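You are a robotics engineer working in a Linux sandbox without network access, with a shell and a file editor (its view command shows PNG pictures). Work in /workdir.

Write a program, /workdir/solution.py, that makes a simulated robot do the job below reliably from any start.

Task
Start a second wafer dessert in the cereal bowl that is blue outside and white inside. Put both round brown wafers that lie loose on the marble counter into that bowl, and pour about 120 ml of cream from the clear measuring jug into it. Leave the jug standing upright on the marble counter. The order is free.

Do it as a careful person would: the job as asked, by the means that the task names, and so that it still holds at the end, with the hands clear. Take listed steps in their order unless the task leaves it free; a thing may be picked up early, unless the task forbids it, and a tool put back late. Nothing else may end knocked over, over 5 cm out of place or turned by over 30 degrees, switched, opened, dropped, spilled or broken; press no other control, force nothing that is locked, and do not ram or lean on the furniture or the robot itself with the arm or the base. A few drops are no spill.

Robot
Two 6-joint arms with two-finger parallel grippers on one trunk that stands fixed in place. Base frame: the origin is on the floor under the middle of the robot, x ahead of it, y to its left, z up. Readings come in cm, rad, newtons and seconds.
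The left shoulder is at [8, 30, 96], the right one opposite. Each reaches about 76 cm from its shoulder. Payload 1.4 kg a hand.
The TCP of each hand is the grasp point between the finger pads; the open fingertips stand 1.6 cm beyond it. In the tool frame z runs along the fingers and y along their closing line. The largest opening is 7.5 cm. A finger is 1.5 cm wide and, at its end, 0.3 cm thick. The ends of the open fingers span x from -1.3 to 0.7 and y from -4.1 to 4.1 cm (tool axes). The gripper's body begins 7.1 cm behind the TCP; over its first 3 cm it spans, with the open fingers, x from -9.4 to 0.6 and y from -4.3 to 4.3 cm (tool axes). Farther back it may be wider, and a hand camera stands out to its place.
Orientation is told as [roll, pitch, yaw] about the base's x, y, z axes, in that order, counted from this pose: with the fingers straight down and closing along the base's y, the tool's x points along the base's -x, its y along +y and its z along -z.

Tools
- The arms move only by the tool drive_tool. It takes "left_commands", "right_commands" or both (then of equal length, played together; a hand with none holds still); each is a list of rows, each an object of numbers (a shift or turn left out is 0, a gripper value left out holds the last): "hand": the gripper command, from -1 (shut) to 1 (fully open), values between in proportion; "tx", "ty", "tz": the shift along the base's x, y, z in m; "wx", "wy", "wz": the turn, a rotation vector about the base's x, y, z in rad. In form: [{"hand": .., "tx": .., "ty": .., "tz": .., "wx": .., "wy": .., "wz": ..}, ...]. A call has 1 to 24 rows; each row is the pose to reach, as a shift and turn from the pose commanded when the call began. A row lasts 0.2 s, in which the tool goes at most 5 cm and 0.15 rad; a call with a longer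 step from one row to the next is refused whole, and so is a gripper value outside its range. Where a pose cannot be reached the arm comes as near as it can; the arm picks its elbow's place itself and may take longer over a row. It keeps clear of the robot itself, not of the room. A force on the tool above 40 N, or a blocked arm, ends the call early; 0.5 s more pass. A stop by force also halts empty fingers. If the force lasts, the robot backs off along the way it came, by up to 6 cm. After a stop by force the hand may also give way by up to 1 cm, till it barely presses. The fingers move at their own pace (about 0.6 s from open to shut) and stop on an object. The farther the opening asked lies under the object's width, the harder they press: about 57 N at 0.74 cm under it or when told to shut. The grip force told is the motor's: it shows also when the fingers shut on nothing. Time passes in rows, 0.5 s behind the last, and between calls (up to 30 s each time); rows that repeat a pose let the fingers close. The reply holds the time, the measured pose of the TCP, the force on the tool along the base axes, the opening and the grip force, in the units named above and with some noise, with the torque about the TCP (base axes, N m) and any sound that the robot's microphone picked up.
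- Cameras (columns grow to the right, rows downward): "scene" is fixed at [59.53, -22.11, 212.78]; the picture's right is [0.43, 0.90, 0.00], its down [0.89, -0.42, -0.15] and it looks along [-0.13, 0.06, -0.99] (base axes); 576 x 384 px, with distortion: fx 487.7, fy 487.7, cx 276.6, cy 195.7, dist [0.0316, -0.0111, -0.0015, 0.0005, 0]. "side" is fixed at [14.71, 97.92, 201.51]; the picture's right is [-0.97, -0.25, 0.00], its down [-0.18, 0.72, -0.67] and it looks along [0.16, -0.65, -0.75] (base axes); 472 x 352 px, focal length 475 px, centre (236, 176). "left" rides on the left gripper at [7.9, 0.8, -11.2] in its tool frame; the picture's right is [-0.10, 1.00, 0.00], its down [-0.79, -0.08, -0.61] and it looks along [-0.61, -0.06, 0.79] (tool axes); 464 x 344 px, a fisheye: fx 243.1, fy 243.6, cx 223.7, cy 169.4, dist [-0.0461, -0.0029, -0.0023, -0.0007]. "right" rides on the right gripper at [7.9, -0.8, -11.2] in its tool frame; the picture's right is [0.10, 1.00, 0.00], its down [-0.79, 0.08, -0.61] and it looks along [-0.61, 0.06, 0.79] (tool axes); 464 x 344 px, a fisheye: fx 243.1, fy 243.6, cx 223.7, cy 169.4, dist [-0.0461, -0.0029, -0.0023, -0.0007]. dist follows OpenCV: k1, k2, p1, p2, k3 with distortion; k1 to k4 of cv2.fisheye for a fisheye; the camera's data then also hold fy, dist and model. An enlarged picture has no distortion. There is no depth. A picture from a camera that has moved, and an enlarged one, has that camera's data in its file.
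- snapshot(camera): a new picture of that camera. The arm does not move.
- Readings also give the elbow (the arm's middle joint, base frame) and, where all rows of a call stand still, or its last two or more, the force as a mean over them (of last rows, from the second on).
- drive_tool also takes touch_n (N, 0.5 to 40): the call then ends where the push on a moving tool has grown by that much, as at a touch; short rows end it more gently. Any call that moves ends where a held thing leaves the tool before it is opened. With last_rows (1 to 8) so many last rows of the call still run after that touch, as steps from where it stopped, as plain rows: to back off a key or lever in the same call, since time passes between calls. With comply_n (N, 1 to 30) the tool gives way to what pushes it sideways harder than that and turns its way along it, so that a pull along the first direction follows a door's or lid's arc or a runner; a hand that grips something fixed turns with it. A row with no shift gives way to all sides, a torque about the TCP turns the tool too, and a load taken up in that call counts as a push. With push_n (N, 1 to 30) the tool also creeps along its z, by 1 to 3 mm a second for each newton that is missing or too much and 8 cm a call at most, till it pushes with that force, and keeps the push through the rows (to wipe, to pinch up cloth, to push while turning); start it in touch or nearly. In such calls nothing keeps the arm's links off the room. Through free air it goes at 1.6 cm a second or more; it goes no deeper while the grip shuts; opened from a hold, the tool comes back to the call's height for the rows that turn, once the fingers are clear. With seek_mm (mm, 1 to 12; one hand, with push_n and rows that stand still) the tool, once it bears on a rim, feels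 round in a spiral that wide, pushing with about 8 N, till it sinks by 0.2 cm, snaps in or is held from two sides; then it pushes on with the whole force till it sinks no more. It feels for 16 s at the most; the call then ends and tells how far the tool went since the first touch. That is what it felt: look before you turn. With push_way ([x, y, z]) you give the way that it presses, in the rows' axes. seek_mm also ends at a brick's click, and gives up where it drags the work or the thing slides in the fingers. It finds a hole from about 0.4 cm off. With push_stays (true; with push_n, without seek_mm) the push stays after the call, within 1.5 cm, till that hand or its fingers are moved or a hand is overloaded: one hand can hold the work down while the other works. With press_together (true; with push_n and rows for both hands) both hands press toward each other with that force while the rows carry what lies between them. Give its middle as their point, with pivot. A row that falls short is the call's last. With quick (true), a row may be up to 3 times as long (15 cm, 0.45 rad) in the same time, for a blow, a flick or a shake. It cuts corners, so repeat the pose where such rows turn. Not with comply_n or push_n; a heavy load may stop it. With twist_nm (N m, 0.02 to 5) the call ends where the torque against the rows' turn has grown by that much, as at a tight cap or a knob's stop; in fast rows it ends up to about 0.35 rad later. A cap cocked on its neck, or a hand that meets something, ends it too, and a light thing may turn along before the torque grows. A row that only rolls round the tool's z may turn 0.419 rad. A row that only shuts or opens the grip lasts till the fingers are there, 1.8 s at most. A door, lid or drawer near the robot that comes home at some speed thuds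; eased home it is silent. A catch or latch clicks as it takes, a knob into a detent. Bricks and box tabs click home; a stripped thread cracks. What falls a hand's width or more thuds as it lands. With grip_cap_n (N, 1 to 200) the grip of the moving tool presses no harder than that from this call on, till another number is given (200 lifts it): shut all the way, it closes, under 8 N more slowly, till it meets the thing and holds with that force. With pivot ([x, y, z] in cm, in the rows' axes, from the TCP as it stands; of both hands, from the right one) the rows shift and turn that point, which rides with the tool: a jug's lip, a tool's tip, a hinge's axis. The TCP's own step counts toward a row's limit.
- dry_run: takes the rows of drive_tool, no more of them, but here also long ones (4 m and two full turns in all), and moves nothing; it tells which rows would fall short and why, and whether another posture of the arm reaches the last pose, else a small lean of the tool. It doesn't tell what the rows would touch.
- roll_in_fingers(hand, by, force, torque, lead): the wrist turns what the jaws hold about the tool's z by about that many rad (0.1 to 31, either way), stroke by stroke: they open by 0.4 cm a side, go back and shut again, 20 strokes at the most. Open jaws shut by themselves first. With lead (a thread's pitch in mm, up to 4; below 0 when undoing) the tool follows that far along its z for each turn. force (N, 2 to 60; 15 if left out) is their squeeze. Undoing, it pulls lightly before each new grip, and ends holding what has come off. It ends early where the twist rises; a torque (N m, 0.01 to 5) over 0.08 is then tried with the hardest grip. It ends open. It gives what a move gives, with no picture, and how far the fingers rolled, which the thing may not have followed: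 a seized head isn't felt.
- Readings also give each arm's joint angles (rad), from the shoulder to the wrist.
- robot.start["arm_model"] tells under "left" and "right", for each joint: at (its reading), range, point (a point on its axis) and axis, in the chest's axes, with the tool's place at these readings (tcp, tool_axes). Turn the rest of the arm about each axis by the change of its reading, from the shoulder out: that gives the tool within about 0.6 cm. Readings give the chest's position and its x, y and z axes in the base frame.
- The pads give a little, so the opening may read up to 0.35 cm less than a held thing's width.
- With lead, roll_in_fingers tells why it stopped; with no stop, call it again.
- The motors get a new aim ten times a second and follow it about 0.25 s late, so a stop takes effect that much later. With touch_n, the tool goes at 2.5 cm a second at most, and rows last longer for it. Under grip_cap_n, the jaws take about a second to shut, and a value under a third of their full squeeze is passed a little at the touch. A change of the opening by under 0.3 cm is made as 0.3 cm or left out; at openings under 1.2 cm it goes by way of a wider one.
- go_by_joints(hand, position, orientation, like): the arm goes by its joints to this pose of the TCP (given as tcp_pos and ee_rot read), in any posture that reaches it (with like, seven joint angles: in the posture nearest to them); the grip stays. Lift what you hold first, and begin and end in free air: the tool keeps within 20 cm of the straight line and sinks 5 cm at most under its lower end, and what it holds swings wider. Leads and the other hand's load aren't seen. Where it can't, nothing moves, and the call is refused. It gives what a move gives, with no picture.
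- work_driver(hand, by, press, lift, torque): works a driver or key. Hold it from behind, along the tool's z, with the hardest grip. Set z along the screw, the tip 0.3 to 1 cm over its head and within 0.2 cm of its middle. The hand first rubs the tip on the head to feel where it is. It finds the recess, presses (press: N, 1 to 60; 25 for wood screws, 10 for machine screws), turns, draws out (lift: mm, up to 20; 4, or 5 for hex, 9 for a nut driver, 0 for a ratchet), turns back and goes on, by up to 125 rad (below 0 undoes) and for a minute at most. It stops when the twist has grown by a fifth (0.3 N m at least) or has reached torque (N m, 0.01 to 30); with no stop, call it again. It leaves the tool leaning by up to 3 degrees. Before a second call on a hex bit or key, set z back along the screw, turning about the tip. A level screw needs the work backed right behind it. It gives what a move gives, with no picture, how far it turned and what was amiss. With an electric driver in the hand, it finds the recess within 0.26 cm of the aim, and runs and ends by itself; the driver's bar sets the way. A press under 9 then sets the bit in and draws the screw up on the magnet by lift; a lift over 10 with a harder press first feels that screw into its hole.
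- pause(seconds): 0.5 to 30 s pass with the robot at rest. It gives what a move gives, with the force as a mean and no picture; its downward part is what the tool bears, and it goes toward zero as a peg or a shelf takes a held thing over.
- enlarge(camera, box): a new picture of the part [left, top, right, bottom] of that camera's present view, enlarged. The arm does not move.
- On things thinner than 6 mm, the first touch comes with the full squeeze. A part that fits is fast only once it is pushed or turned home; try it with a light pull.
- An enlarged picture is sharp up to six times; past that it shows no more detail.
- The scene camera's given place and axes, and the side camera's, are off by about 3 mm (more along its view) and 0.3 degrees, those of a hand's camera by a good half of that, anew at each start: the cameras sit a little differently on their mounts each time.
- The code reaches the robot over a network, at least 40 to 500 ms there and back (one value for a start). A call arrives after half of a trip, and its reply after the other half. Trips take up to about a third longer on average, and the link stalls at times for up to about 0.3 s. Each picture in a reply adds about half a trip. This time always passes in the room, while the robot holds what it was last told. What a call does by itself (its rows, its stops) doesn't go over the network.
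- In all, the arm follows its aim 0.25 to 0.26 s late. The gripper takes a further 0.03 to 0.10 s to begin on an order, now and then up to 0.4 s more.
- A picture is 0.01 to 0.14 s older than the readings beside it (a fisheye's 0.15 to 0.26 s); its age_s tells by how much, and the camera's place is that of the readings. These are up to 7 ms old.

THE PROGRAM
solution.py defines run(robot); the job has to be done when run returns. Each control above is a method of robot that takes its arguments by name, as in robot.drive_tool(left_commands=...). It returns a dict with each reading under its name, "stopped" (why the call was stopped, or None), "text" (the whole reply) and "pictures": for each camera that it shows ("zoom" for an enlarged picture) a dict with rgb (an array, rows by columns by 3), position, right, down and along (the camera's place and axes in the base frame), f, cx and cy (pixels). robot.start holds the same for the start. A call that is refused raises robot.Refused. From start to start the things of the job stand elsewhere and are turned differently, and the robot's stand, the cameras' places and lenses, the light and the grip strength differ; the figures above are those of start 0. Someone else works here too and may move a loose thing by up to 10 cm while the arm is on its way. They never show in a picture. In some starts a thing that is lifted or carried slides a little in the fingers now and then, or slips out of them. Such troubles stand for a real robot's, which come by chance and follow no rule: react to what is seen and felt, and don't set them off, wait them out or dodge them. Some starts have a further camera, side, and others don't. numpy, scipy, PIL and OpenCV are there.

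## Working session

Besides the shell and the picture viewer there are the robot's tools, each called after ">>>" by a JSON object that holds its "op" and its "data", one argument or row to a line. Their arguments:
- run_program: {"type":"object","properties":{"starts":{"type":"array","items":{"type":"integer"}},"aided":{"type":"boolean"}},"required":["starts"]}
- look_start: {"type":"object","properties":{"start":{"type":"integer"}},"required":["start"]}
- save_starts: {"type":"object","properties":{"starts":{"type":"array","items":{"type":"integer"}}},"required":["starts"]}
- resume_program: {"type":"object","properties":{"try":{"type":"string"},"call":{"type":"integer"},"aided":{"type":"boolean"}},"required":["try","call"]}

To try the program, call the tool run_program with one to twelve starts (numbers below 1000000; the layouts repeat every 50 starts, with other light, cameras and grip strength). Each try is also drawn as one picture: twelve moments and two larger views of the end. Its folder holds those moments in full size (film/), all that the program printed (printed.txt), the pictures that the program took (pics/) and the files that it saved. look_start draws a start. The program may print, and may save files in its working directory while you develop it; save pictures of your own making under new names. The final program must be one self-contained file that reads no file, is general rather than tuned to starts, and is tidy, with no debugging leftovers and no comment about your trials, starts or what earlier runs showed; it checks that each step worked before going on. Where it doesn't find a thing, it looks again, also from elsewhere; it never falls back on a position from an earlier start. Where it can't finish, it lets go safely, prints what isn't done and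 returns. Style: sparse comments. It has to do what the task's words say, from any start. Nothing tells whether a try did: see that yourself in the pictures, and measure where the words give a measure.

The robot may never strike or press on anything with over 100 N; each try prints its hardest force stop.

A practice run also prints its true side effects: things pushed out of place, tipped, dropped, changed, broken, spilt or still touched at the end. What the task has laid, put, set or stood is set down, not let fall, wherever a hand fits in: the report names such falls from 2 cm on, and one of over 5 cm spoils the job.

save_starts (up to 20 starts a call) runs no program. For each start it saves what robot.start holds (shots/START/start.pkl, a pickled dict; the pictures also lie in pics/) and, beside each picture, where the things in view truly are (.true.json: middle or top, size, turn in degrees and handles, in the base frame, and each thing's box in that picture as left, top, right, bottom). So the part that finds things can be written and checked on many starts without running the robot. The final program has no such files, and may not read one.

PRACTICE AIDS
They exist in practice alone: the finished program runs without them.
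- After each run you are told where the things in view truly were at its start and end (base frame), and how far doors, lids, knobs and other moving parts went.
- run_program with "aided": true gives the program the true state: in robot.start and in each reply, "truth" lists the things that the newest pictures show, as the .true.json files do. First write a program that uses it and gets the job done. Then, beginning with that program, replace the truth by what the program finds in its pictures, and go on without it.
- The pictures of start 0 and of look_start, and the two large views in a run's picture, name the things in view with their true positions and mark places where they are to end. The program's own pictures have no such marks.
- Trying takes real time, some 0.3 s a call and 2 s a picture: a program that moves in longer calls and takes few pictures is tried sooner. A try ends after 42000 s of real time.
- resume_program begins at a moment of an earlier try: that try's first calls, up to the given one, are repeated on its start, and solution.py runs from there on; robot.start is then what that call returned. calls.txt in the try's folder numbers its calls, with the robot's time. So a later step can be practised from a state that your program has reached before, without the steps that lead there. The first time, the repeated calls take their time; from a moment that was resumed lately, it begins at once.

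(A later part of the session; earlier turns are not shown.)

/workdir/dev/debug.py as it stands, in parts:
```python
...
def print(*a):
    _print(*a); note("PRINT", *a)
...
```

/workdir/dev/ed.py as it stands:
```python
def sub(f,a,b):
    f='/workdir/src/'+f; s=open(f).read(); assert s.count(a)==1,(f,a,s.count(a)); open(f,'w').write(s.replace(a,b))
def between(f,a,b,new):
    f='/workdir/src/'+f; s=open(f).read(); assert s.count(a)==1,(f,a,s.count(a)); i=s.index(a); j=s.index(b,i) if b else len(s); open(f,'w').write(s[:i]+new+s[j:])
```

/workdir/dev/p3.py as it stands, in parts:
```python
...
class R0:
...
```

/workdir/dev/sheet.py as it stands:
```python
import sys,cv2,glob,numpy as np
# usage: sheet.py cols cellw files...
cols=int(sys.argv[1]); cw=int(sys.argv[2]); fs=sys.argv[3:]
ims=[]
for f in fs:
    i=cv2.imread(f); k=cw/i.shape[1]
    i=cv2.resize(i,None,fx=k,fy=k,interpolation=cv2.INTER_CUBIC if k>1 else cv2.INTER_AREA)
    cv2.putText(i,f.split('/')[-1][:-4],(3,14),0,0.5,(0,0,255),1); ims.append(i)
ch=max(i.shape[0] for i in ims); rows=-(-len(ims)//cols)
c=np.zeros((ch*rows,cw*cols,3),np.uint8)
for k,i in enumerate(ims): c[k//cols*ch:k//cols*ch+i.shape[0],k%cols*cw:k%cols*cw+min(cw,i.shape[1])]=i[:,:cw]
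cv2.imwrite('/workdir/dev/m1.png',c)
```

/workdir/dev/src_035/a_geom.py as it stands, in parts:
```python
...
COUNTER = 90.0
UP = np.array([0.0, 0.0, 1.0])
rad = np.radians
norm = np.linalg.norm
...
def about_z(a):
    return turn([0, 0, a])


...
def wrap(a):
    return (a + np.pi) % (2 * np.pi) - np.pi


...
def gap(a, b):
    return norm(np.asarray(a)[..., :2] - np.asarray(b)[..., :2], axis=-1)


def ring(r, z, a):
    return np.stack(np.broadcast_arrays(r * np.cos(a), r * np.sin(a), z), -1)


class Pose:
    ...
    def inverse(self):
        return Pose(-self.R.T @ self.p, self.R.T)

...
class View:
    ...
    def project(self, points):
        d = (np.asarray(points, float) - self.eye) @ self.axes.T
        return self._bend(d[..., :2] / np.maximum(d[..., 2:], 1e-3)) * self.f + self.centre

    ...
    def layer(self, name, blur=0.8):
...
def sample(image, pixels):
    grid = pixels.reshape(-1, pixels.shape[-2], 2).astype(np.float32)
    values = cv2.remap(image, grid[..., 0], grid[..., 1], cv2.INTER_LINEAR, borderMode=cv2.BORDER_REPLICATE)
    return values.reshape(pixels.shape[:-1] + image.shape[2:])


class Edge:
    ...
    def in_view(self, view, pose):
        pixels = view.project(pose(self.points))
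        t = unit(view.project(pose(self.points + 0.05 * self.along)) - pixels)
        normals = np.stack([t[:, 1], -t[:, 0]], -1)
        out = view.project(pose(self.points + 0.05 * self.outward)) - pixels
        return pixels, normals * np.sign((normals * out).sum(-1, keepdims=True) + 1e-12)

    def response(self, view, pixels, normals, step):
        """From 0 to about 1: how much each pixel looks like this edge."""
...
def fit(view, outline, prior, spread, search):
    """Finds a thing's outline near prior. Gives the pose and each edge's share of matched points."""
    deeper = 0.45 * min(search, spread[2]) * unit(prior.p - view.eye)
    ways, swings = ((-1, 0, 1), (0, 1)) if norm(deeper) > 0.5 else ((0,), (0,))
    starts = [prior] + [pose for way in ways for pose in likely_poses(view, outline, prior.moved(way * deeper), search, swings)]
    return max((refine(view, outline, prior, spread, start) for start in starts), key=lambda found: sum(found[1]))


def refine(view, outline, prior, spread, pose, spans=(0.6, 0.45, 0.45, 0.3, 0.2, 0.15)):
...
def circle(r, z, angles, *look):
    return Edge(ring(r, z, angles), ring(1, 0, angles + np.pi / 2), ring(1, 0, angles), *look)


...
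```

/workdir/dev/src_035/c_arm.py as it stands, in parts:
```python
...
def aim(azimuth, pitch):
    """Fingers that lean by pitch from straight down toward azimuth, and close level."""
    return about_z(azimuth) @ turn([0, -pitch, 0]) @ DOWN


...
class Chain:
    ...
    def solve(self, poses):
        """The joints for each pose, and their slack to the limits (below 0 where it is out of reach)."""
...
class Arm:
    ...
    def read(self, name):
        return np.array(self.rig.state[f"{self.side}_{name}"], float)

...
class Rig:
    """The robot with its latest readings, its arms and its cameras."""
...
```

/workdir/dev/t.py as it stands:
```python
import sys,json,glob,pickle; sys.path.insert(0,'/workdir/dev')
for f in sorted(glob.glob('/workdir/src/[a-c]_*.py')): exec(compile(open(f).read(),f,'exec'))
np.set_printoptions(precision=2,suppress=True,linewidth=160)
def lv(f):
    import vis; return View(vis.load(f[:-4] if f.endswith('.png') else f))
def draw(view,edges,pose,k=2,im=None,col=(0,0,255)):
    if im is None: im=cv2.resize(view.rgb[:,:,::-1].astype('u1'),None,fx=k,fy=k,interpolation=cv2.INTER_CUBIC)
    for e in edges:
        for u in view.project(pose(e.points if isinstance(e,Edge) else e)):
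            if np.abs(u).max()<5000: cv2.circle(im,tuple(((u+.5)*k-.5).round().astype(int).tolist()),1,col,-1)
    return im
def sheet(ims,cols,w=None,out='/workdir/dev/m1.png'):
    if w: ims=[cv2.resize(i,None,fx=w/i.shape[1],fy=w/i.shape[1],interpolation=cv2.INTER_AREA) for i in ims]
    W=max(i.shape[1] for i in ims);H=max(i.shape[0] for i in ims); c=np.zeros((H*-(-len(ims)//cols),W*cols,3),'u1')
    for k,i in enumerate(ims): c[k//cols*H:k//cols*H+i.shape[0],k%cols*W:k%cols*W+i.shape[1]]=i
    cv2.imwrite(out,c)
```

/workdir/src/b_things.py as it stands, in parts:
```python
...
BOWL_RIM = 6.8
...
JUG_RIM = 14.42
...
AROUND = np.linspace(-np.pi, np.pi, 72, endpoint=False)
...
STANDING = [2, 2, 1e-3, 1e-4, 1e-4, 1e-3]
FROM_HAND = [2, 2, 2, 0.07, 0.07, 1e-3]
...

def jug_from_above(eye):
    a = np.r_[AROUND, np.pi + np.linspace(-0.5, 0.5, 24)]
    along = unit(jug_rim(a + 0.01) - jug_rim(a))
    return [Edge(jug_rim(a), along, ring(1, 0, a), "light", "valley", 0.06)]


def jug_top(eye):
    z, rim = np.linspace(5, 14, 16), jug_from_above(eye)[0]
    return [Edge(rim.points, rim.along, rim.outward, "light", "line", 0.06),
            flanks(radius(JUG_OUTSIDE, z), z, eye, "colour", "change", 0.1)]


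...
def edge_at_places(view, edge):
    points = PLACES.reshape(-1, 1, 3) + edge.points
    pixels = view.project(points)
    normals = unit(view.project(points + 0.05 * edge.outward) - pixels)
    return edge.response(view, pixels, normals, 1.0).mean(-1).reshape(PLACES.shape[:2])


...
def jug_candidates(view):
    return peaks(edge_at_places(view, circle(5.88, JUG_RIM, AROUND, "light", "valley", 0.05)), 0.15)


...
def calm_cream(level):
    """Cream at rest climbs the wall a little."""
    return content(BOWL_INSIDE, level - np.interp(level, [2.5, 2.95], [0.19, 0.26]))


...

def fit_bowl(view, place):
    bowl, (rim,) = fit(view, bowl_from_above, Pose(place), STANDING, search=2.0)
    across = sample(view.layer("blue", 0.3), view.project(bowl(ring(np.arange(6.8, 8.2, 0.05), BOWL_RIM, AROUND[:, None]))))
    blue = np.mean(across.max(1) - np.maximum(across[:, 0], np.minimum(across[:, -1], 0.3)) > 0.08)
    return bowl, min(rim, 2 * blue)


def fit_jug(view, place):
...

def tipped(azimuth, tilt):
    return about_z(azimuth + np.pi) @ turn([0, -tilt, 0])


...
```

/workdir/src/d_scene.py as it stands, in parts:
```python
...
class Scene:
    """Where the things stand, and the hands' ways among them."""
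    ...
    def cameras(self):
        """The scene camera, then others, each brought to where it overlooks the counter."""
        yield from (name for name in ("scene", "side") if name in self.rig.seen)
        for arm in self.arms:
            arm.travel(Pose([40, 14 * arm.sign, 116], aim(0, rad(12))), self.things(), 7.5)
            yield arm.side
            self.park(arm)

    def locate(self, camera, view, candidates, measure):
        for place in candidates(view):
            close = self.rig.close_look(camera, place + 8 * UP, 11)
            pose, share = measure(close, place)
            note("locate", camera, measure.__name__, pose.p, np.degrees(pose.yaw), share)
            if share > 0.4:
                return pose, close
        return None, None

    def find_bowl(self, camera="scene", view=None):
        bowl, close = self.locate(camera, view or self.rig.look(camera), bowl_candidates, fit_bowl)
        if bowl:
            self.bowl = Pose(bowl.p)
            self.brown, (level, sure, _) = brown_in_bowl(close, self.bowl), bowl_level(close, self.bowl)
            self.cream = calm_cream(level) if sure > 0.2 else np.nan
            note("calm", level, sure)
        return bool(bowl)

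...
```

```bash
cd /workdir; for s in 55 75 54 60 83 84 100 112; do echo == $s; grep -v TRUE runs/040_start$s/log.txt | grep -v "survey\|calm" | sed 's/^[^ ]* [^ ]* //; s/ 90\. *\]/]/g' | tr -s ' ' | cut -c1-170; done; python3 dev/sheet.py 4 330 $(ls runs/040_start55/pics/*.png | tail -12)
```

```text
== 55
locate scene fit_bowl [43.52 -0.57] -0.00 1.00
locate scene fit_jug [ 51.34 -35.23 ] 158.64 0.99
RESULT [43.52 -0.57] [[ 51.34 -35.23 ] 158.64] [[48. 22.] [ 37.5 -15.5 ]] 0.00 0.00
CAM side bowl [ 1.51 40.45 38.03] jug [ 0.79 24.56 27.34] wafers [[ 38. -16.5 ] [48.5 20.5]]
 fit_bowl [ 0.7 -1.25 -0. ] 0.00 1.00
 fit_jug [ 0.55 -0.95 -0. ] -1.05 0.97
CAM left bowl [0.74] jug [] wafers [[ 37.5 -13.5 ] [47.5 22. ]]
 fit_bowl [ 0.37 0.8 -0. ] 0.00 0.35
 fit_jug [-3.07 6.23 -0. ] -284.56 0.30
CAM right bowl [2.16] jug [ 1.52 33.58] wafers [[49. 17.5]]
 fit_bowl [ 0.93 -2.02 -0. ] 0.00 0.40
 fit_jug [-0.75 -1.09 0. ] -17.86 0.41
== 75
locate scene fit_bowl [ 80.16 -16.91 ] 0.00 0.19
locate scene fit_bowl [51.55 -3.68] 0.00 1.00
locate scene fit_jug [ 47.71 -31.33 ] 39.41 0.83
RESULT [51.55 -3.68] [[ 47.71 -31.33 ] 39.41] [[49. 14.] [ 39.5 -14. ]] 0.00 0.00
CAM side bowl [ 0.68 31.87 33.42] jug [ 0.27 39.14 36.53] wafers [[49.5 14.5] [ 39.5 -13.5 ]]
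 fit_bowl [0.26 0.18 0. ] -0.00 1.00
 fit_jug [ 0.11 -0.05 0. ] -0.02 0.96
CAM left bowl [1.] jug [] wafers [[ 40.5 -14.5 ] [50. 14.]]
 fit_bowl [ 1.1 -0.41 0. ] -0.00 0.65
 fit_jug [ 2.32 -2.85 0. ] 56.42 0.30
CAM right bowl [0.18] jug [68.19] wafers [[49.5 14.5]]
 fit_bowl [0.12 0.24 0. ] -0.00 0.74
 fit_jug [-0.37 0.17 -0. ] -1.44 0.39
== 54
locate scene fit_bowl [66.7 10.3] -0.00 1.00
locate scene fit_jug [ 57.6 -18.35 ] 158.37 0.98
RESULT [66.7 10.3] [[ 57.6 -18.35 ] 158.37] [[54.5 3.5] [57. 23.5]] 0.00 0.00
CAM side bowl [0.36] jug [ 0.43 17.68 28.24] wafers [[54.5 3. ] [57. 23.]]
 fit_bowl [ 0.1 -0.11 -0. ] 0.00 1.00
 fit_jug [ 0.28 0.01 -0. ] 0.15 0.98
CAM left bowl [1.21] jug [ 2.84 25.05 35.66] wafers [[53. 4.] [56.5 23.5]]
 fit_bowl [-1.05 0.33 -0. ] 0.00 0.49
 fit_jug [-1.47 2.04 -0. ] -14.36 0.28
CAM right bowl [] jug [13.33 6.37 52.35] wafers [[49.5 0. ] [51. 17.]]
 fit_bowl [ 0.31 1.88 -0. ] 0.00 0.03
 fit_jug [-3.16 -0.23 0. ] -301.99 0.41
== 60
locate scene fit_bowl [58.77 8.89] -0.00 1.00
locate scene fit_jug [ 47.65 -10.2 ] 17.00 0.99
RESULT [58.77 8.89] [[ 47.65 -10.2 ] 17.00] [[58.5 28. ] [45.5 7.5]] 0.00 0.00
CAM side bowl [ 0.48 22.8 ] jug [ 1.03 36.61 46.58] wafers [[58. 27.5] [45. 7.5]]
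 fit_bowl [-0.49 -0.12 0. ] -0.00 1.00
 fit_jug [-0.59 -0.18 0. ] 0.56 0.91
CAM left bowl [ 2.3 53.8] jug [18.54 46.47 29.08] wafers [[44. 8.5] [57. 27.5]]
 fit_bowl [-1.86 -0.03 -0. ] 0.00 0.54
 fit_jug [-2.42 1.65 0. ] 94.82 0.38
CAM right bowl [ 5.25 22.88 55.37] jug [59.16] wafers [[48. 11.] [66. 35.] [ 78. -27.5 ]]
 fit_bowl [3.97 1.63 0. ] 0.00 0.38
 fit_jug [-0.05 0.6 -0. ] -126.29 0.52
== 83
locate scene fit_bowl [49.08 6.54] -0.00 1.00
locate scene fit_jug [ 57.28 -20.19 ] 83.03 0.93
RESULT [49.08 6.54] [[ 57.28 -20.19 ] 83.03] [[62.5 19.5] [45. -7.5]] 0.00 0.00
CAM side bowl [ 1.08 15.08] jug [ 0.84 29.7 ] wafers [[44.5 -7.5] [61.5 19.5]]
 fit_bowl [-0.68 -0.15 -0. ] 0.00 1.00
 fit_jug [-0.72 0.07 -0. ] -1.55 1.00
CAM left bowl [1.54] jug [] wafers [[ 45.5 -10.5 ] [60.5 17.5]]
 fit_bowl [-0.11 -1.25 0. ] 0.00 0.49
 fit_jug [-4.38 5.29 -0. ] -173.51 0.27
CAM right bowl [ 0.54 36.74 37.06] jug [46.23 11.33] wafers [[45. -8.]]
 fit_bowl [-0.16 -0.23 -0. ] 0.00 0.93
 fit_jug [0.84 0.05 0. ] -223.51 0.40
== 84
locate scene fit_bowl [49.42 -1.1 ] 0.00 0.90
locate scene fit_jug [ 47.91 -34.7 ] 138.23 0.83
RESULT [49.42 -1.1 ] [[ 47.91 -34.7 ] 138.23] [[ 45. -15.5 ] [56. 16.5]] 0.00 0.00
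CAM side bowl [ 0.6 18.64 15.32] jug [26.05 0.22 61.79] wafers [[ 45. -15. ] [56. 17.]]
 fit_bowl [ 0.35 0.57 -0. ] 0.00 1.00
 fit_jug [0.38 0.25 0. ] -0.09 0.82
CAM left bowl [0.92] jug [12.96] wafers [[55.5 16.5] [ 43. -14.5 ]]
 fit_bowl [-0.85 0.29 -0. ] 0.00 0.50
 fit_jug [-2.23 1.65 -0. ] 12.04 0.34
CAM right bowl [ 1.9 49.05] jug [ 1.35 41.31] wafers [[ 45. -17. ] [54. 13.]]
 fit_bowl [-0.2 -1.16 -0. ] 0.00 0.38
 fit_jug [ 1.47 -0.71 0. ] -271.17 0.43
== 100
locate scene fit_bowl [57.85 3.4 ] 0.00 1.00
locate scene fit_jug [ 45.8 -22.54 ] 9.72 0.64
RESULT [57.85 3.4 ] [[ 45.8 -22.54 ] 9.72] [[45. -1.5] [53. 19.]] 0.00 0.00
CAM side bowl [ 0.43 35.2 ] jug [ 0.5 20.35 36.48] wafers [[45. -2.]]
 fit_bowl [ 0.41 -0.39 0. ] -0.00 0.96
 fit_jug [ 0.39 -0.41 0. ] -4.63 0.97
CAM left bowl [3.34] jug [] wafers [[45.5 -3.5] [55.5 17. ]]
 fit_bowl [ 1.62 -3.17 0. ] -0.00 0.40
 fit_jug [ 3.27 -2.25 0. ] 103.90 0.28
CAM right bowl [ 1.66 27.95] jug [18.76 62.54] wafers [[54.5 18.5] [46. -2.]]
 fit_bowl [1.54 0.18 0. ] -0.00 0.56
 fit_jug [ 1.18 -0.61 0. ] -3.68 0.56
== 112
locate scene fit_bowl [57.39 1.73] 0.00 1.00
locate scene fit_jug [ 58. -31.8 ] 89.51 0.93
RESULT [57.39 1.73] [[ 58. -31.8 ] 89.51] [[46. 21.5] [44. -4.]] 0.00 0.00
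CAM side bowl [ 0.67 34.77 28.79] jug [ 0.53 25.92 24.31] wafers [[44.5 -4. ] [46.5 21.5]]
 fit_bowl [ 0.71 -0.07 -0. ] 0.00 1.00
 fit_jug [ 0.63 -0.14 -0. ] -1.16 1.00
CAM left bowl [3.2] jug [3.33] wafers [[47. -5.5] [48. 21.]]
 fit_bowl [ 3.6 -0.91 0. ] -0.00 0.39
 fit_jug [1.01 1.22 0. ] 65.07 0.29
CAM right bowl [ 2.56 23.28] jug [17.81] wafers [[42.5 -5. ] [44. 19.5]]
 fit_bowl [-1.58 -0.98 -0. ] 0.00 0.46
 fit_jug [-0.94 0.96 0. ] -14.87 0.44
```

View /workdir/dev/m1.png

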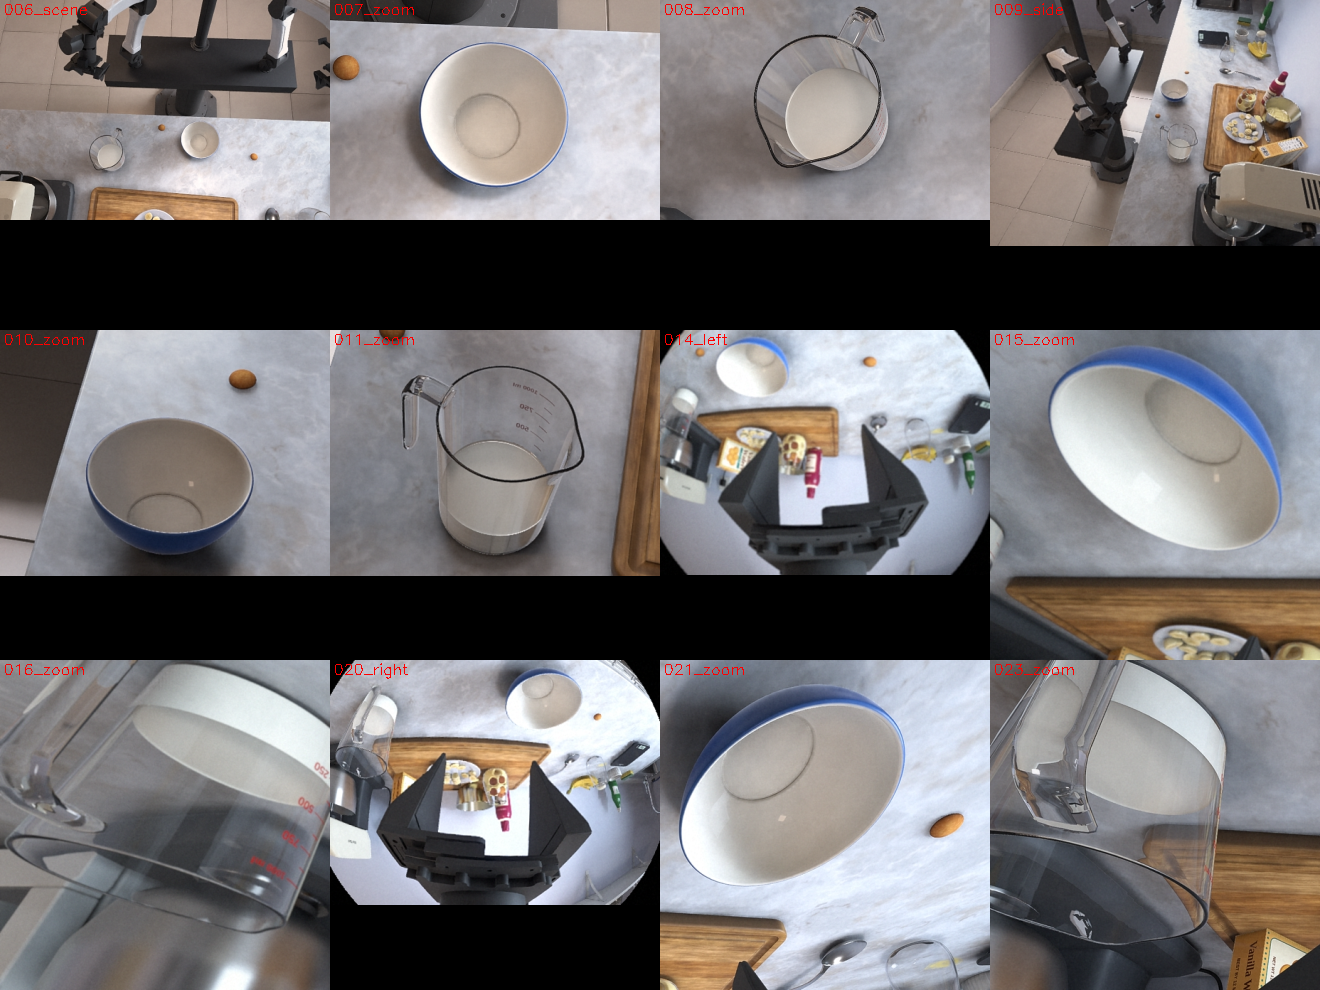

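```bash
cd /workdir/dev; cat > p9.py <<'E'
from p3 import *
sc=Scene(Rig(R0(0))); arm=sc.arms[1]
for p in (5,10,15,20,25,30):
    o=f'pitch {p}: '
    for x in (28,34,40,46):
        zs=np.arange(110,150,2.); sl=arm.chain.solve([Pose([x,-16,z],aim(0,rad(p))) for z in zs])[1]
        o+=f' x{x}: z<={zs[sl>0.08].max() if (sl>0.08).any() else 0:.0f}'
    print(o)
E
python3 p9.py; cd ..; python3 dev/sheet.py 3 440 runs/040_start100/pics/008_zoom.png runs/040_start84/pics/008_zoom.png runs/040_start75/pics/009_zoom.png
```

```text
pitch 5:  x28: z<=0 x34: z<=0 x40: z<=0 x46: z<=0
pitch 10:  x28: z<=0 x34: z<=0 x40: z<=0 x46: z<=0
pitch 15:  x28: z<=0 x34: z<=0 x40: z<=0 x46: z<=0
pitch 20:  x28: z<=0 x34: z<=0 x40: z<=0 x46: z<=0
pitch 25:  x28: z<=0 x34: z<=0 x40: z<=0 x46: z<=0
pitch 30:  x28: z<=110 x34: z<=110 x40: z<=110 x46: z<=0
```

View /workdir/dev/m1.png

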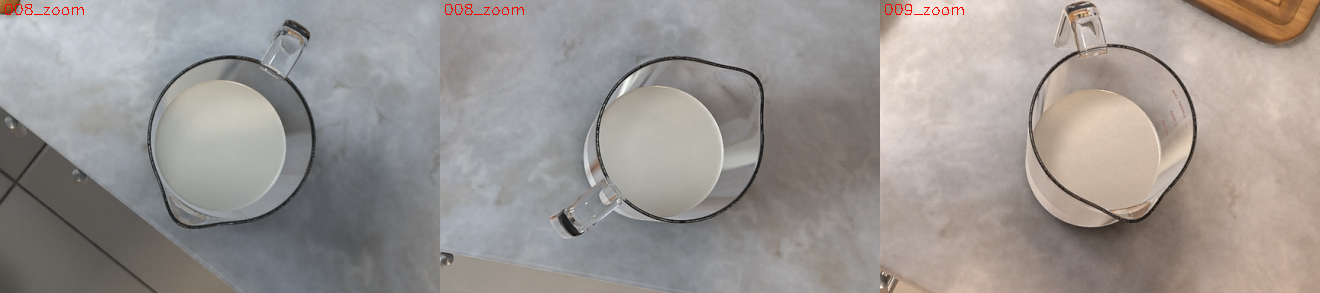

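```bash
cd /workdir/dev; cat > f6.py <<'E'
from t import *
import re,t
items=[]
for s in (55,75,54,60,83,84,100,112):
    log=open(f'/workdir/runs/040_start{s}/log.txt').read()
    m=re.search(r'fit_jug \[\s*([-\d.]+)\s+([-\d.]+)\s+90\.\s*\] ([-\d.]+)',log); p=np.array([float(m[1]),float(m[2]),90]); yaw=float(m[3])
    for f in sorted(glob.glob(f'/workdir/runs/040_start{s}/pics/*zoom.png')):
        v=lv(f); u=v.project(p+8*UP)
        if norm(u-v.size/2)<0.2*v.size[0]: items.append((s,v,p,yaw))
old=t.jug_from_above
for w in (0,0.1,0.14):
    def new(eye):
        e=old(eye); e[0].width=w; return e
    t.jug_from_above=new
    print(w,'fixed',[ '%.2f/%.0f'%(r[1],np.degrees(wrap(r[0].yaw-rad(y)))) for s,v,p,y in items if v.eye[2]>150 for r in [t.fit_jug(v,p)]])
    print(w,'hands',[ '%.2f/%.0f'%(r[1],np.degrees(wrap(r[0].yaw-rad(y)))) for s,v,p,y in items if v.eye[2]<150 for r in [t.fit_jug(v,p)]])
t.jug_from_above=old
for s,v,p,y in items:
    if v.eye[2]<150:
        pose,sh=fit(v,jug_top,Pose(p),FROM_HAND,3.0)
        rim=jug_top(pose.inverse()(v.eye))[0]
        T=[pose*Pose(R=about_z(a)) for a in AROUND]
        k=np.argmax([rim.response(v,*(q[None] for q in rim.in_view(v,P)),2.0).sum() for P in T])
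        pose,sh=refine(v,jug_top,T[k],FROM_HAND[:5]+[.06],T[k],(.4,.3,.2,.15))
        print(s,v.eye.round(),(pose.p-p).round(1),'%.0f'%np.degrees(wrap(pose.yaw-rad(y))),np.round(sh,2))
E
python3 f6.py
```

```text
0 fixed ['0.99/0', '0.97/-1', '0.83/0', '0.96/-0', '0.98/-0', '0.98/0', '0.99/-0', '0.92/1', '0.91/0', '1.00/-2', '0.83/-0', '0.82/-0', '0.62/-0', '0.97/-5', '0.93/-0', '1.00/-1']
0 hands ['0.07/171', '0.41/-18', '0.30/57', '0.39/-2', '0.28/-14', '0.40/58', '0.38/95', '0.42/65', '0.24/172', '0.41/136', '0.35/12', '0.42/89', '0.28/104', '0.56/-4', '0.31/65', '0.44/-15']
0.1 fixed ['1.00/-0', '0.97/-1', '0.95/-0', '0.96/-0', '0.98/-0', '0.98/0', '0.99/0', '0.96/0', '0.93/0', '1.00/-2', '0.97/-0', '0.77/-0', '0.77/-0', '0.96/-5', '0.96/-0', '1.00/-1']
0.1 hands ['0.08/172', '0.48/-17', '0.28/55', '0.45/-1', '0.52/-11', '0.40/59', '0.38/93', '0.39/64', '0.35/170', '0.47/136', '0.28/14', '0.46/90', '0.27/103', '0.59/-5', '0.31/65', '0.39/-14']
0.14 fixed ['1.00/0', '0.97/-1', '0.96/-0', '0.98/-0', '0.99/-0', '0.94/0', '0.99/0', '0.97/0', '0.89/0', '1.00/-2', '0.98/-1', '0.76/0', '0.92/-2', '0.95/-5', '0.96/-0', '1.00/-1']
0.14 hands ['0.06/171', '0.48/-18', '0.28/55', '0.44/-1', '0.66/-7', '0.41/59', '0.39/93', '0.41/63', '0.34/170', '0.55/135', '0.30/15', '0.48/91', '0.25/104', '0.62/-5', '0.25/66', '0.32/-14']
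55 [ 27.  16. 119.] [-1.3  3.6 -1.1] 96 [0.53 0.84]
55 [ 27. -16. 119.] [-0.1 -2.6 -1. ] -6 [0.75 0.69]
75 [ 27.  16. 119.] [ 0.9 -0.4  0.9] -176 [0.56 0.78]
75 [ 27. -17. 119.] [ 0.4 -0.1 -0.8] -28 [0.68 0.91]
54 [ 27.  17. 119.] [-0.1  0.5 -1.1] -2 [0.89 0.81]
54 [ 27. -17. 119.] [-1.7 -1.3 -2.4] -173 [0.64 1.  ]
60 [ 27.  16. 119.] [-1.6  0.3 -1.5] -6 [0.64 0.94]
60 [ 27. -16. 119.] [-0.2  1.9  0.5] -4 [0.95 1.  ]
83 [ 27.  17. 119.] [ 1.1 -2.5  2.2] 3 [0.68 0.88]
83 [ 27. -16. 119.] [-0.3 -0.3  1.1] -129 [0.68 0.94]
84 [ 27.  17. 119.] [-1.6 -1.  -0.9] 18 [0.34 0.5 ]
84 [ 27. -16. 119.] [ 2.2 -2.3 -0.5] -3 [0.76 0.91]
100 [ 27.  17. 119.] [-0.5 -1.8  0.7] 165 [0.49 0.59]
100 [ 27. -16. 119.] [ 1.  -0.6  0.8] -4 [0.95 1.  ]
112 [ 27.  17. 119.] [ 3.8 -1.3  2.8] -90 [0.45 0.94]
112 [ 27. -17. 119.] [-0.  -0.2 -1.3] 2 [0.89 0.94]
```

```bash
cd /workdir; cat > /tmp/e.py <<'E'
import sys; sys.path.insert(0,'/workdir/dev')
from ed import *
between('b_things.py','def fit_bowl(view','def tipped','''def from_hand(view):
    return view.eye[2] < COUNTER + 50


def fit_bowl(view, place):
    if from_hand(view):
        bowl, shares = fit(view, bowl_from_aside, Pose(place), FROM_HAND, 3.0)
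        return Pose([*bowl.p[:2], COUNTER]), np.mean(shares)
    bowl, (rim,) = fit(view, bowl_from_above, Pose(place), STANDING, 2.0)
    across = sample(view.layer("blue", 0.3), view.project(bowl(ring(np.arange(6.8, 8.2, 0.05), BOWL_RIM, AROUND[:, None]))))
    blue = np.mean(across.max(1) - np.maximum(across[:, 0], np.minimum(across[:, -1], 0.3)) > 0.08)
    return Pose(bowl.p), min(rim, 2 * blue)


def fit_jug(view, place):
    """The jug by its rim, and its heading by the spout."""
    if from_hand(view):
        first, outline, spread = jug_top, jug_top, FROM_HAND
    else:
        first, outline, spread = round_rim, jug_from_above, STANDING
    jug = fit(view, first, Pose(place), spread, 2.5)[0]
    rim, turned = outline(jug.inverse()(view.eye))[0], [jug * Pose(R=about_z(a)) for a in AROUND]
    jug = max(turned, key=lambda pose: rim.response(view, *(part[None] for part in rim.in_view(view, pose)), 2.0).sum())
    jug, shares = refine(view, outline, jug, spread[:5] + [0.06], jug, (0.4, 0.3, 0.2, 0.15))
    return Pose([*jug.p[:2], COUNTER], about_z(jug.yaw)), shares[0]


''')
sub('b_things.py','''def jug_from_above(eye):''','''def round_rim(eye):
    return [circle(5.88, JUG_RIM, AROUND, "light", "valley", 0.05, 0.1)]


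def jug_from_above(eye):''')
sub('b_things.py','"light", "valley", 0.06)]\n\n\ndef jug_top','"light", "valley", 0.06, 0.1)]\n\n\ndef jug_top')
sub('b_things.py','edge_at_places(view, circle(5.88, JUG_RIM, AROUND, "light", "valley", 0.05))','edge_at_places(view, round_rim(None)[0])')
sub('d_scene.py','''            if share > 0.4:
                return pose, close
''','''            if share > (0.72 if from_hand(close) else 0.5):
                return pose, close
''')
sub('d_scene.py','Pose([40, 14 * arm.sign, 116], aim(0, rad(12)))','Pose([36, 18 * arm.sign, 112], aim(0, rad(32)))')
sub('d_scene.py','self.bowl = Pose(bowl.p)\n','self.bowl = bowl\n')
sub('d_scene.py','calm_cream(level) if sure > 0.2 else','calm_cream(level) if sure > 0.2 and camera == "scene" else')
E
python3 /tmp/e.py; cd dev; cat > f6.py <<'E'
from t import *
import re,t
items=[];bs=[]
for s in (55,75,54,60,83,84,100,112):
    log=open(f'/workdir/runs/040_start{s}/log.txt').read()
    m=re.search(r'fit_jug \[\s*([-\d.]+)\s+([-\d.]+)\s+90\.\s*\] ([-\d.]+)',log); p=np.array([float(m[1]),float(m[2]),90]); yaw=float(m[3])
    m=re.search(r'RESULT \[\s*([-\d.]+)\s+([-\d.]+)',log); b=np.array([float(m[1]),float(m[2]),90])
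    for f in sorted(glob.glob(f'/workdir/runs/040_start{s}/pics/*zoom.png')):
        v=lv(f)
        if norm(v.project(p+8*UP)-v.size/2)<0.2*v.size[0]: items.append((s,v,p,yaw))
        elif norm(v.project(b+8*UP)-v.size/2)<0.2*v.size[0]: bs.append((v,b))
for h in (0,1):
    print([ '%.2f/%.0f'%(r[1],np.degrees(wrap(r[0].yaw-rad(y)))) for s,v,p,y in items if from_hand(v)==h for r in [t.fit_jug(v,p)]])
    print([ '%.2f/%.1f'%(r[1],gap(r[0].p,b)) for v,b in bs if from_hand(v)==h for r in [t.fit_bowl(v,b)]])
E
python3 f6.py; cd ..; sh dev/build.sh
```

```text
['1.00/-0', '0.97/-1', '0.95/-0', '0.96/-0', '0.98/-0', '0.98/0', '0.99/0', '0.97/0', '0.92/0', '1.00/-2', '0.97/-0', '0.77/-0', '0.77/-0', '0.96/-5', '0.96/-0', '1.00/-1']
['1.00/0.0', '1.00/1.4', '1.00/0.0', '1.00/0.3', '1.00/0.0', '1.00/0.1', '1.00/0.0', '1.00/0.5', '1.00/0.0', '1.00/0.7', '0.90/0.0', '1.00/0.7', '1.00/0.0', '0.96/0.6', '1.00/0.0', '1.00/0.7']
['0.97/-2', '0.74/-6', '0.56/-171', '0.70/-2', '0.90/-2', '0.65/-173', '0.62/-18', '0.95/-5', '0.67/3', '0.64/3', '0.58/3', '0.75/-3', '0.48/165', '0.95/-4', '0.48/-19', '0.92/2']
['0.99/0.6', '1.00/2.2', '1.00/0.6', '0.99/0.3', '0.99/0.4', '0.37/1.3', '1.00/1.4', '0.81/1.5', '1.00/2.1', '0.99/0.6', '1.00/1.0', '1.00/1.2', '0.98/2.2', '0.96/1.1', '0.96/2.1', '0.98/0.8']
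1641 solution.py
```

>>> {"op": "run_program", "data": {
  "starts": [29,53,55,60,63,68,72,78],
  "aided": true
}}

```text
start 29: the program ran to its end; ended at 297 s after 193 calls; force stops 0; side effects: none; picture: runs/041_start29/film.png
truly, at the start (base frame, cm): vanilla wafer middle [69.3, 21.0, 90.4], turned -14.0 degrees; cereal bowl middle [66.8, 2.4, 93.4], turned -77.0 degrees; vanilla wafer middle [51.6, -1.3, 90.4], turned 156.0 degrees; measuring jug middle [60.3, -23.0, 97.2], turned 173.0 degrees; counter front top [61.0, -5.0, 90.0], turned -90.0 degrees; right dish cupboard door middle [52.4, -31.9, 51.1], turned to 0.0 degrees (shut 0.0, open 108.0); top utensil unit drawer middle [72.3, 53.0, 78.0], slid to 0.0 (shut 0.0, open 47.5); kitchen scale tare button middle [69.8, 59.9, 91.9], slid to -0.0 (shut 0.0, open 0.2)
truly, at the end (base frame, cm): vanilla wafer middle [66.8, 2.5, 93.0], turned -64.0 degrees; cereal bowl middle [66.8, 2.4, 93.4], turned -77.0 degrees; vanilla wafer middle [67.0, 5.8, 92.9], turned -155.0 degrees; measuring jug middle [59.6, -24.7, 97.2], turned -132.0 degrees; counter front top [61.0, -5.0, 90.0], turned -90.0 degrees
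truly, parts that move: right dish cupboard door turns from 0 (shut) to 108 (open) degrees: 0 at the start, 0 to 0 on the way, 0 at the end; top utensil unit drawer slides from 0 (shut) to 475 (open) mm: 0 at the start, 0 to 0 on the way, 0 at the end; kitchen scale tare button slides from 0 (shut) to 2 (open) mm: -0 at the start, -0 to -0 on the way, -0 at the end; left dish cupboard door turns from 0 (shut) to 108 (open) degrees: 0 at the start, 0 to 0 on the way, 0 at the end; stand mixer beater turns from 0 (shut) to 180 (open) degrees: 0 at the start, 0 to 0 on the way, 0 at the end

start 53: the program ran to its end; ended at 287 s after 208 calls; force stops 0; side effects: none; picture: runs/041_start53/film.png
truly, at the start (base frame, cm): vanilla wafer middle [53.3, 23.2, 90.4], turned -54.0 degrees; cereal bowl middle [52.7, 1.4, 93.4], turned 1.0 degrees; vanilla wafer middle [39.6, -3.1, 90.4], turned -90.0 degrees; measuring jug middle [41.8, -23.4, 97.2], turned 134.0 degrees; counter front top [46.0, -5.0, 90.0], turned -90.0 degrees; kitchen scale tare button middle [54.8, 59.9, 91.9], slid to -0.0 (shut 0.0, open 0.2); top utensil unit drawer middle [57.3, 53.0, 78.0], slid to 0.0 (shut 0.0, open 47.5); stemless glass middle [72.0, 44.0, 96.0], turned -92.0 degrees
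truly, at the end (base frame, cm): vanilla wafer middle [51.5, 2.1, 92.9], turned -24.0 degrees; cereal bowl middle [52.7, 1.4, 93.4], turned 1.0 degrees; vanilla wafer middle [54.2, 0.1, 92.9], turned -109.0 degrees; measuring jug middle [42.0, -24.8, 97.2], turned 168.0 degrees; counter front top [46.0, -5.0, 90.0], turned -90.0 degrees; kitchen scale tare button middle [54.8, 59.9, 91.9], slid to -0.0 (shut 0.0, open 0.2)
truly, parts that move: kitchen scale tare button slides from 0 (shut) to 2 (open) mm: -0 at the start, -0 to -0 on the way, -0 at the end; top utensil unit drawer slides from 0 (shut) to 475 (open) mm: 0 at the start, 0 to 0 on the way, 0 at the end; second utensil unit drawer slides from 0 (shut) to 475 (open) mm: 0 at the start, 0 to 0 on the way, 0 at the end; left dish cupboard door turns from 0 (shut) to 108 (open) degrees: 0 at the start, 0 to 0 on the way, 0 at the end
A step failed: the wafer isn't held.

start 55: the program ran to its end; ended at 331 s after 210 calls; force stops 0; side effects: none; picture: runs/041_start55/film.png
truly, at the start (base frame, cm): vanilla wafer middle [49.1, 21.1, 90.4], turned -23.0 degrees; cereal bowl middle [44.5, -1.2, 93.4], turned -9.0 degrees; vanilla wafer middle [38.5, -16.3, 90.4], turned -134.0 degrees; measuring jug middle [50.7, -35.2, 97.2], turned 158.0 degrees; counter front top [46.0, -10.0, 90.0], turned -90.0 degrees; kitchen scale tare button middle [54.8, 54.9, 91.9], slid to -0.0 (shut 0.0, open 0.2); top utensil unit drawer middle [57.3, 48.0, 78.0], slid to 0.0 (shut 0.0, open 47.5); stemless glass middle [72.0, 39.0, 96.0], turned -92.0 degrees
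truly, at the end (base frame, cm): vanilla wafer middle [44.7, -2.7, 93.0], turned 19.0 degrees; cereal bowl middle [44.5, -1.2, 93.4], turned -9.0 degrees; vanilla wafer middle [44.3, 1.3, 92.7], turned 74.0 degrees; measuring jug middle [51.9, -36.1, 97.2], turned -154.0 degrees; counter front top [46.0, -10.0, 90.0], turned -90.0 degrees; kitchen scale tare button middle [54.8, 54.9, 91.9], slid to -0.0 (shut 0.0, open 0.2)
truly, parts that move: kitchen scale tare button slides from 0 (shut) to 2 (open) mm: -0 at the start, -0 to -0 on the way, -0 at the end; top utensil unit drawer slides from 0 (shut) to 475 (open) mm: 0 at the start, 0 to 0 on the way, 0 at the end; second utensil unit drawer slides from 0 (shut) to 475 (open) mm: 0 at the start, 0 to 0 on the way, 0 at the end; left dish cupboard door turns from 0 (shut) to 108 (open) degrees: 0 at the start, 0 to 0 on the way, 0 at the end; stand mixer beater turns from 0 (shut) to 180 (open) degrees: 0 at the start, 0 to 0 on the way, 0 at the end; stand mixer head turns from 0 (shut) to 50 (open) degrees: -0 at the start, -0 to -0 on the way, -0 at the end
A step failed: the wafer isn't held.

start 60: the program ran to its end; ended at 286 s after 197 calls; force stops 0; side effects: none; picture: runs/041_start60/film.png
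truly, at the start (base frame, cm): vanilla wafer middle [57.8, 27.9, 90.4], turned -86.0 degrees; cereal bowl middle [58.1, 8.9, 93.4], turned -94.0 degrees; vanilla wafer middle [45.0, 7.5, 90.4], turned 179.0 degrees; measuring jug middle [48.4, -9.7, 97.2], turned 17.0 degrees; counter front top [51.0, 5.0, 90.0], turned -90.0 degrees; right dish cupboard door middle [42.4, -21.9, 51.1], turned to 0.0 degrees (shut 0.0, open 108.0); left dish cupboard door middle [42.4, 17.9, 51.1], turned to 0.0 degrees (shut 0.0, open 108.0)
truly, at the end (base frame, cm): vanilla wafer middle [59.7, 8.0, 92.9], turned -68.0 degrees; cereal bowl middle [58.0, 9.0, 93.4], turned -92.0 degrees; vanilla wafer middle [56.2, 9.3, 92.9], turned -143.0 degrees; measuring jug middle [49.8, -10.9, 97.2], turned -12.0 degrees; counter front top [51.0, 5.0, 90.0], turned -90.0 degrees
truly, parts that move: right dish cupboard door turns from 0 (shut) to 108 (open) degrees: 0 at the start, 0 to 0 on the way, 0 at the end; left dish cupboard door turns from 0 (shut) to 108 (open) degrees: 0 at the start, 0 to 0 on the way, 0 at the end; top utensil unit drawer slides from 0 (shut) to 475 (open) mm: 0 at the start, 0 to 0 on the way, 0 at the end; kitchen scale tare button slides from 0 (shut) to 2 (open) mm: -0 at the start, -0 to -0 on the way, -0 at the end; stand mixer beater turns from 0 (shut) to 180 (open) degrees: 0 at the start, 0 to 0 on the way, 0 at the end

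start 63: the program ran to its end; ended at 202 s after 162 calls; force stops 0; side effects: none; picture: runs/041_start63/film.png
truly, at the start (base frame, cm): vanilla wafer middle [49.9, 16.7, 90.4], turned -10.0 degrees; cereal bowl middle [50.4, -0.3, 93.4], turned 106.0 degrees; vanilla wafer middle [44.6, -13.3, 90.4], turned -97.0 degrees; measuring jug middle [49.0, -25.9, 97.2], turned -104.0 degrees; counter front top [51.0, -10.0, 90.0], turned -90.0 degrees; top utensil unit drawer middle [62.3, 48.0, 78.0], slid to 0.0 (shut 0.0, open 47.5); kitchen scale tare button middle [59.8, 54.9, 91.9], slid to -0.0 (shut 0.0, open 0.2); right dish cupboard door middle [42.4, -36.9, 51.1], turned to 0.0 degrees (shut 0.0, open 108.0); second utensil unit drawer middle [62.3, 48.0, 63.6], slid to 0.0 (shut 0.0, open 47.5)
truly, at the end (base frame, cm): vanilla wafer middle [48.9, 0.2, 93.0], turned 31.0 degrees; cereal bowl middle [50.6, -0.6, 93.4], turned 106.0 degrees; vanilla wafer middle [51.3, -1.6, 93.0], turned -115.0 degrees; measuring jug middle [48.8, -25.9, 97.2], turned -99.0 degrees; counter front top [51.0, -10.0, 90.0], turned -90.0 degrees; kitchen scale tare button middle [59.8, 54.9, 91.9], slid to -0.0 (shut 0.0, open 0.2)
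truly, parts that move: top utensil unit drawer slides from 0 (shut) to 475 (open) mm: 0 at the start, 0 to 0 on the way, 0 at the end; kitchen scale tare button slides from 0 (shut) to 2 (open) mm: -0 at the start, -0 to -0 on the way, -0 at the end; right dish cupboard door turns from 0 (shut) to 108 (open) degrees: 0 at the start, 0 to 0 on the way, 0 at the end; second utensil unit drawer slides from 0 (shut) to 475 (open) mm: 0 at the start, 0 to 0 on the way, 0 at the end; left dish cupboard door turns from 0 (shut) to 108 (open) degrees: 0 at the start, 0 to 0 on the way, 0 at the end; stand mixer beater turns from 0 (shut) to 180 (open) degrees: 0 at the start, 0 to 0 on the way, 0 at the end
A step failed: the move stopped in row 3 (left hand): the held thing left the tool.

start 68: the program ran to its end; ended at 332 s after 216 calls; force stops 0; side effects: none; picture: runs/041_start68/film.png
truly, at the start (base frame, cm): vanilla wafer middle [57.6, 23.0, 90.4], turned 37.0 degrees; cereal bowl middle [66.0, 12.0, 93.4], turned -90.0 degrees; vanilla wafer middle [55.0, 6.9, 90.4], turned 38.0 degrees; measuring jug middle [64.0, -13.2, 97.2], turned -55.0 degrees; counter front top [61.0, 5.0, 90.0], turned -90.0 degrees; right dish cupboard door middle [52.4, -21.9, 51.1], turned to 0.0 degrees (shut 0.0, open 108.0); left dish cupboard door middle [52.4, 17.9, 51.1], turned to 0.0 degrees (shut 0.0, open 108.0)
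truly, at the end (base frame, cm): vanilla wafer middle [69.8, 12.7, 93.0], turned 33.0 degrees; cereal bowl middle [66.0, 12.0, 93.4], turned -90.0 degrees; vanilla wafer middle [68.3, 15.0, 93.0], turned 10.0 degrees; measuring jug middle [61.2, -14.9, 97.2], turned -135.0 degrees; counter front top [61.0, 5.0, 90.0], turned -90.0 degrees
truly, parts that move: right dish cupboard door turns from 0 (shut) to 108 (open) degrees: 0 at the start, 0 to 0 on the way, 0 at the end; left dish cupboard door turns from 0 (shut) to 108 (open) degrees: 0 at the start, 0 to 0 on the way, 0 at the end; top utensil unit drawer slides from 0 (shut) to 475 (open) mm: 0 at the start, 0 to 0 on the way, 0 at the end; stand mixer beater turns from 0 (shut) to 180 (open) degrees: 0 at the start, 0 to 0 on the way, 0 at the end

start 72: the program ran to its end; ended at 274 s after 218 calls; force stops 0; side effects: none; picture: runs/041_start72/film.png
truly, at the start (base frame, cm): vanilla wafer middle [51.5, 10.6, 90.4], turned 46.0 degrees; cereal bowl middle [50.6, -10.8, 93.4], turned 79.0 degrees; vanilla wafer middle [37.4, -18.0, 90.4], turned -151.0 degrees; measuring jug middle [49.8, -31.8, 97.2], turned -124.0 degrees; counter front top [46.0, -10.0, 90.0], turned -90.0 degrees; kitchen scale tare button middle [54.8, 54.9, 91.9], slid to -0.0 (shut 0.0, open 0.2); top utensil unit drawer middle [57.3, 48.0, 78.0], slid to 0.0 (shut 0.0, open 47.5); stemless glass middle [72.0, 39.0, 96.0], turned -92.0 degrees
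truly, at the end (base frame, cm): vanilla wafer middle [50.4, -11.3, 93.0], turned 38.0 degrees; cereal bowl middle [50.6, -10.8, 93.4], turned 79.0 degrees; vanilla wafer middle [51.9, -7.2, 93.0], turned 55.0 degrees; measuring jug middle [49.1, -31.9, 97.2], turned -121.0 degrees; counter front top [46.0, -10.0, 90.0], turned -90.0 degrees; kitchen scale tare button middle [54.8, 54.9, 91.9], slid to -0.0 (shut 0.0, open 0.2)
truly, parts that move: kitchen scale tare button slides from 0 (shut) to 2 (open) mm: -0 at the start, -0 to -0 on the way, -0 at the end; top utensil unit drawer slides from 0 (shut) to 475 (open) mm: 0 at the start, 0 to 0 on the way, 0 at the end; right dish cupboard door turns from 0 (shut) to 108 (open) degrees: 0 at the start, 0 to 0 on the way, 0 at the end; stand mixer beater turns from 0 (shut) to 180 (open) degrees: 0 at the start, 0 to 0 on the way, 0 at the end
A step failed: the wafer isn't held.
A step failed: the wafer isn't held.
A step failed: the wafer isn't held.
A step failed: the move stopped in row 10 (right hand): the held thing left the tool.

start 78: the program ran to its end; ended at 340 s after 252 calls; force stops 0; side effects: none; picture: runs/041_start78/film.png
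truly, at the start (base frame, cm): vanilla wafer middle [63.4, 17.0, 90.4], turned -125.0 degrees; cereal bowl middle [47.1, 7.9, 93.4], turned 3.0 degrees; vanilla wafer middle [45.0, -3.8, 90.4], turned 144.0 degrees; measuring jug middle [52.7, -15.8, 97.2], turned 169.0 degrees; counter front top [51.0, -5.0, 90.0], turned -90.0 degrees; right dish cupboard door middle [42.4, -31.9, 51.1], turned to 0.0 degrees (shut 0.0, open 108.0); top utensil unit drawer middle [62.3, 53.0, 78.0], slid to 0.0 (shut 0.0, open 47.5); kitchen scale tare button middle [59.8, 59.9, 91.9], slid to -0.0 (shut 0.0, open 0.2)
truly, at the end (base frame, cm): vanilla wafer middle [46.8, 9.9, 92.9], turned -174.0 degrees; cereal bowl middle [47.1, 8.0, 93.4], turned 3.0 degrees; vanilla wafer middle [45.9, 6.8, 92.9], turned 129.0 degrees; measuring jug middle [53.0, -16.7, 97.2], turned -150.0 degrees; counter front top [51.0, -5.0, 90.0], turned -90.0 degrees; kitchen scale tare button middle [59.8, 59.9, 91.9], slid to -0.0 (shut 0.0, open 0.2)
truly, parts that move: right dish cupboard door turns from 0 (shut) to 108 (open) degrees: 0 at the start, 0 to 0 on the way, 0 at the end; top utensil unit drawer slides from 0 (shut) to 475 (open) mm: 0 at the start, 0 to 0 on the way, 0 at the end; kitchen scale tare button slides from 0 (shut) to 2 (open) mm: -0 at the start, -0 to -0 on the way, -0 at the end; left dish cupboard door turns from 0 (shut) to 108 (open) degrees: 0 at the start, 0 to 0 on the way, 0 at the end
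A step failed: the arm has sunk under its load.
```

```bash
cd /workdir; cp -r src dev/src_041; for s in 29 53 55 60 63 68 72 78; do echo == $s; grep "POURED\|PRINT\|TEXT" runs/041_start$s/log.txt | grep -v "POURED 0.00" | cut -c1-200; grep state runs/041_start$s/log.txt | tail -1; done
```

```text
== 29
#189 t290 U 179.73 0.22 POURED 119.51
#193 t294 state 2 118.85 [114.70 119.51 118.85]
== 53
#45 t74 PRINT A step failed: the wafer isn't held.
#203 t277 U 252.04 0.25 POURED 119.16
#208 t284 state 2 118.85 [112.92 119.16 118.85]
== 55
#46 t84 PRINT A step failed: the wafer isn't held.
#206 t323 U 170.40 0.32 POURED 122.55
#210 t328 state 2 122.55 [115.32 122.55 131.97]
== 60
#193 t279 U 173.53 0.32 POURED 114.05
#197 t284 state 2 115.62 [116.68 114.05 115.62]
== 63
#51 t85 TEXT 3 stopped stopped in row 3 (left hand): the held thing left the tool; the commanded pose is now the measured one
#53 t89 PRINT A step failed: the move stopped in row 3 (left hand): the held thing left the tool.
#158 t196 U 190.24 0.27 POURED 124.91
#162 t200 state 2 124.91 [110.78 124.91 126.28]
== 68
#211 t320 U 193.35 0.22 POURED 126.79
#216 t329 state 2 124.40 [118.28 126.79 124.40]
== 72
#21 t32 PRINT A step failed: the wafer isn't held.
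#62 t102 PRINT A step failed: the wafer isn't held.
#80 t132 PRINT A step failed: the wafer isn't held.
#95 t157 TEXT 10 stopped stopped in row 10 (right hand): the held thing left the tool; the commanded pose is now the measured one
#97 t160 PRINT A step failed: the move stopped in row 10 (right hand): the held thing left the tool.
#214 t269 U 274.60 0.22 POURED 122.10
#218 t272 state 2 122.10 [118.95 122.10 122.54]
== 78
#104 t151 TEXT 12 stopped stops so far: 1 | stopped in row 12 (left hand): the arm was blocked; the commanded pose is now the measured one
#129 t186 TEXT 2 stopped stops so far: 2 | stopped in row 2 (left hand): the arm was blocked; the commanded pose is now the measured one
#143 t216 PRINT A step failed: the arm has sunk under its load.
#151 t232 U 406.08 0.24 POURED 0.54
#247 t331 U 291.35 0.26 POURED 115.27
#252 t339 state 2 109.54 [106.81 115.27 109.54]
```

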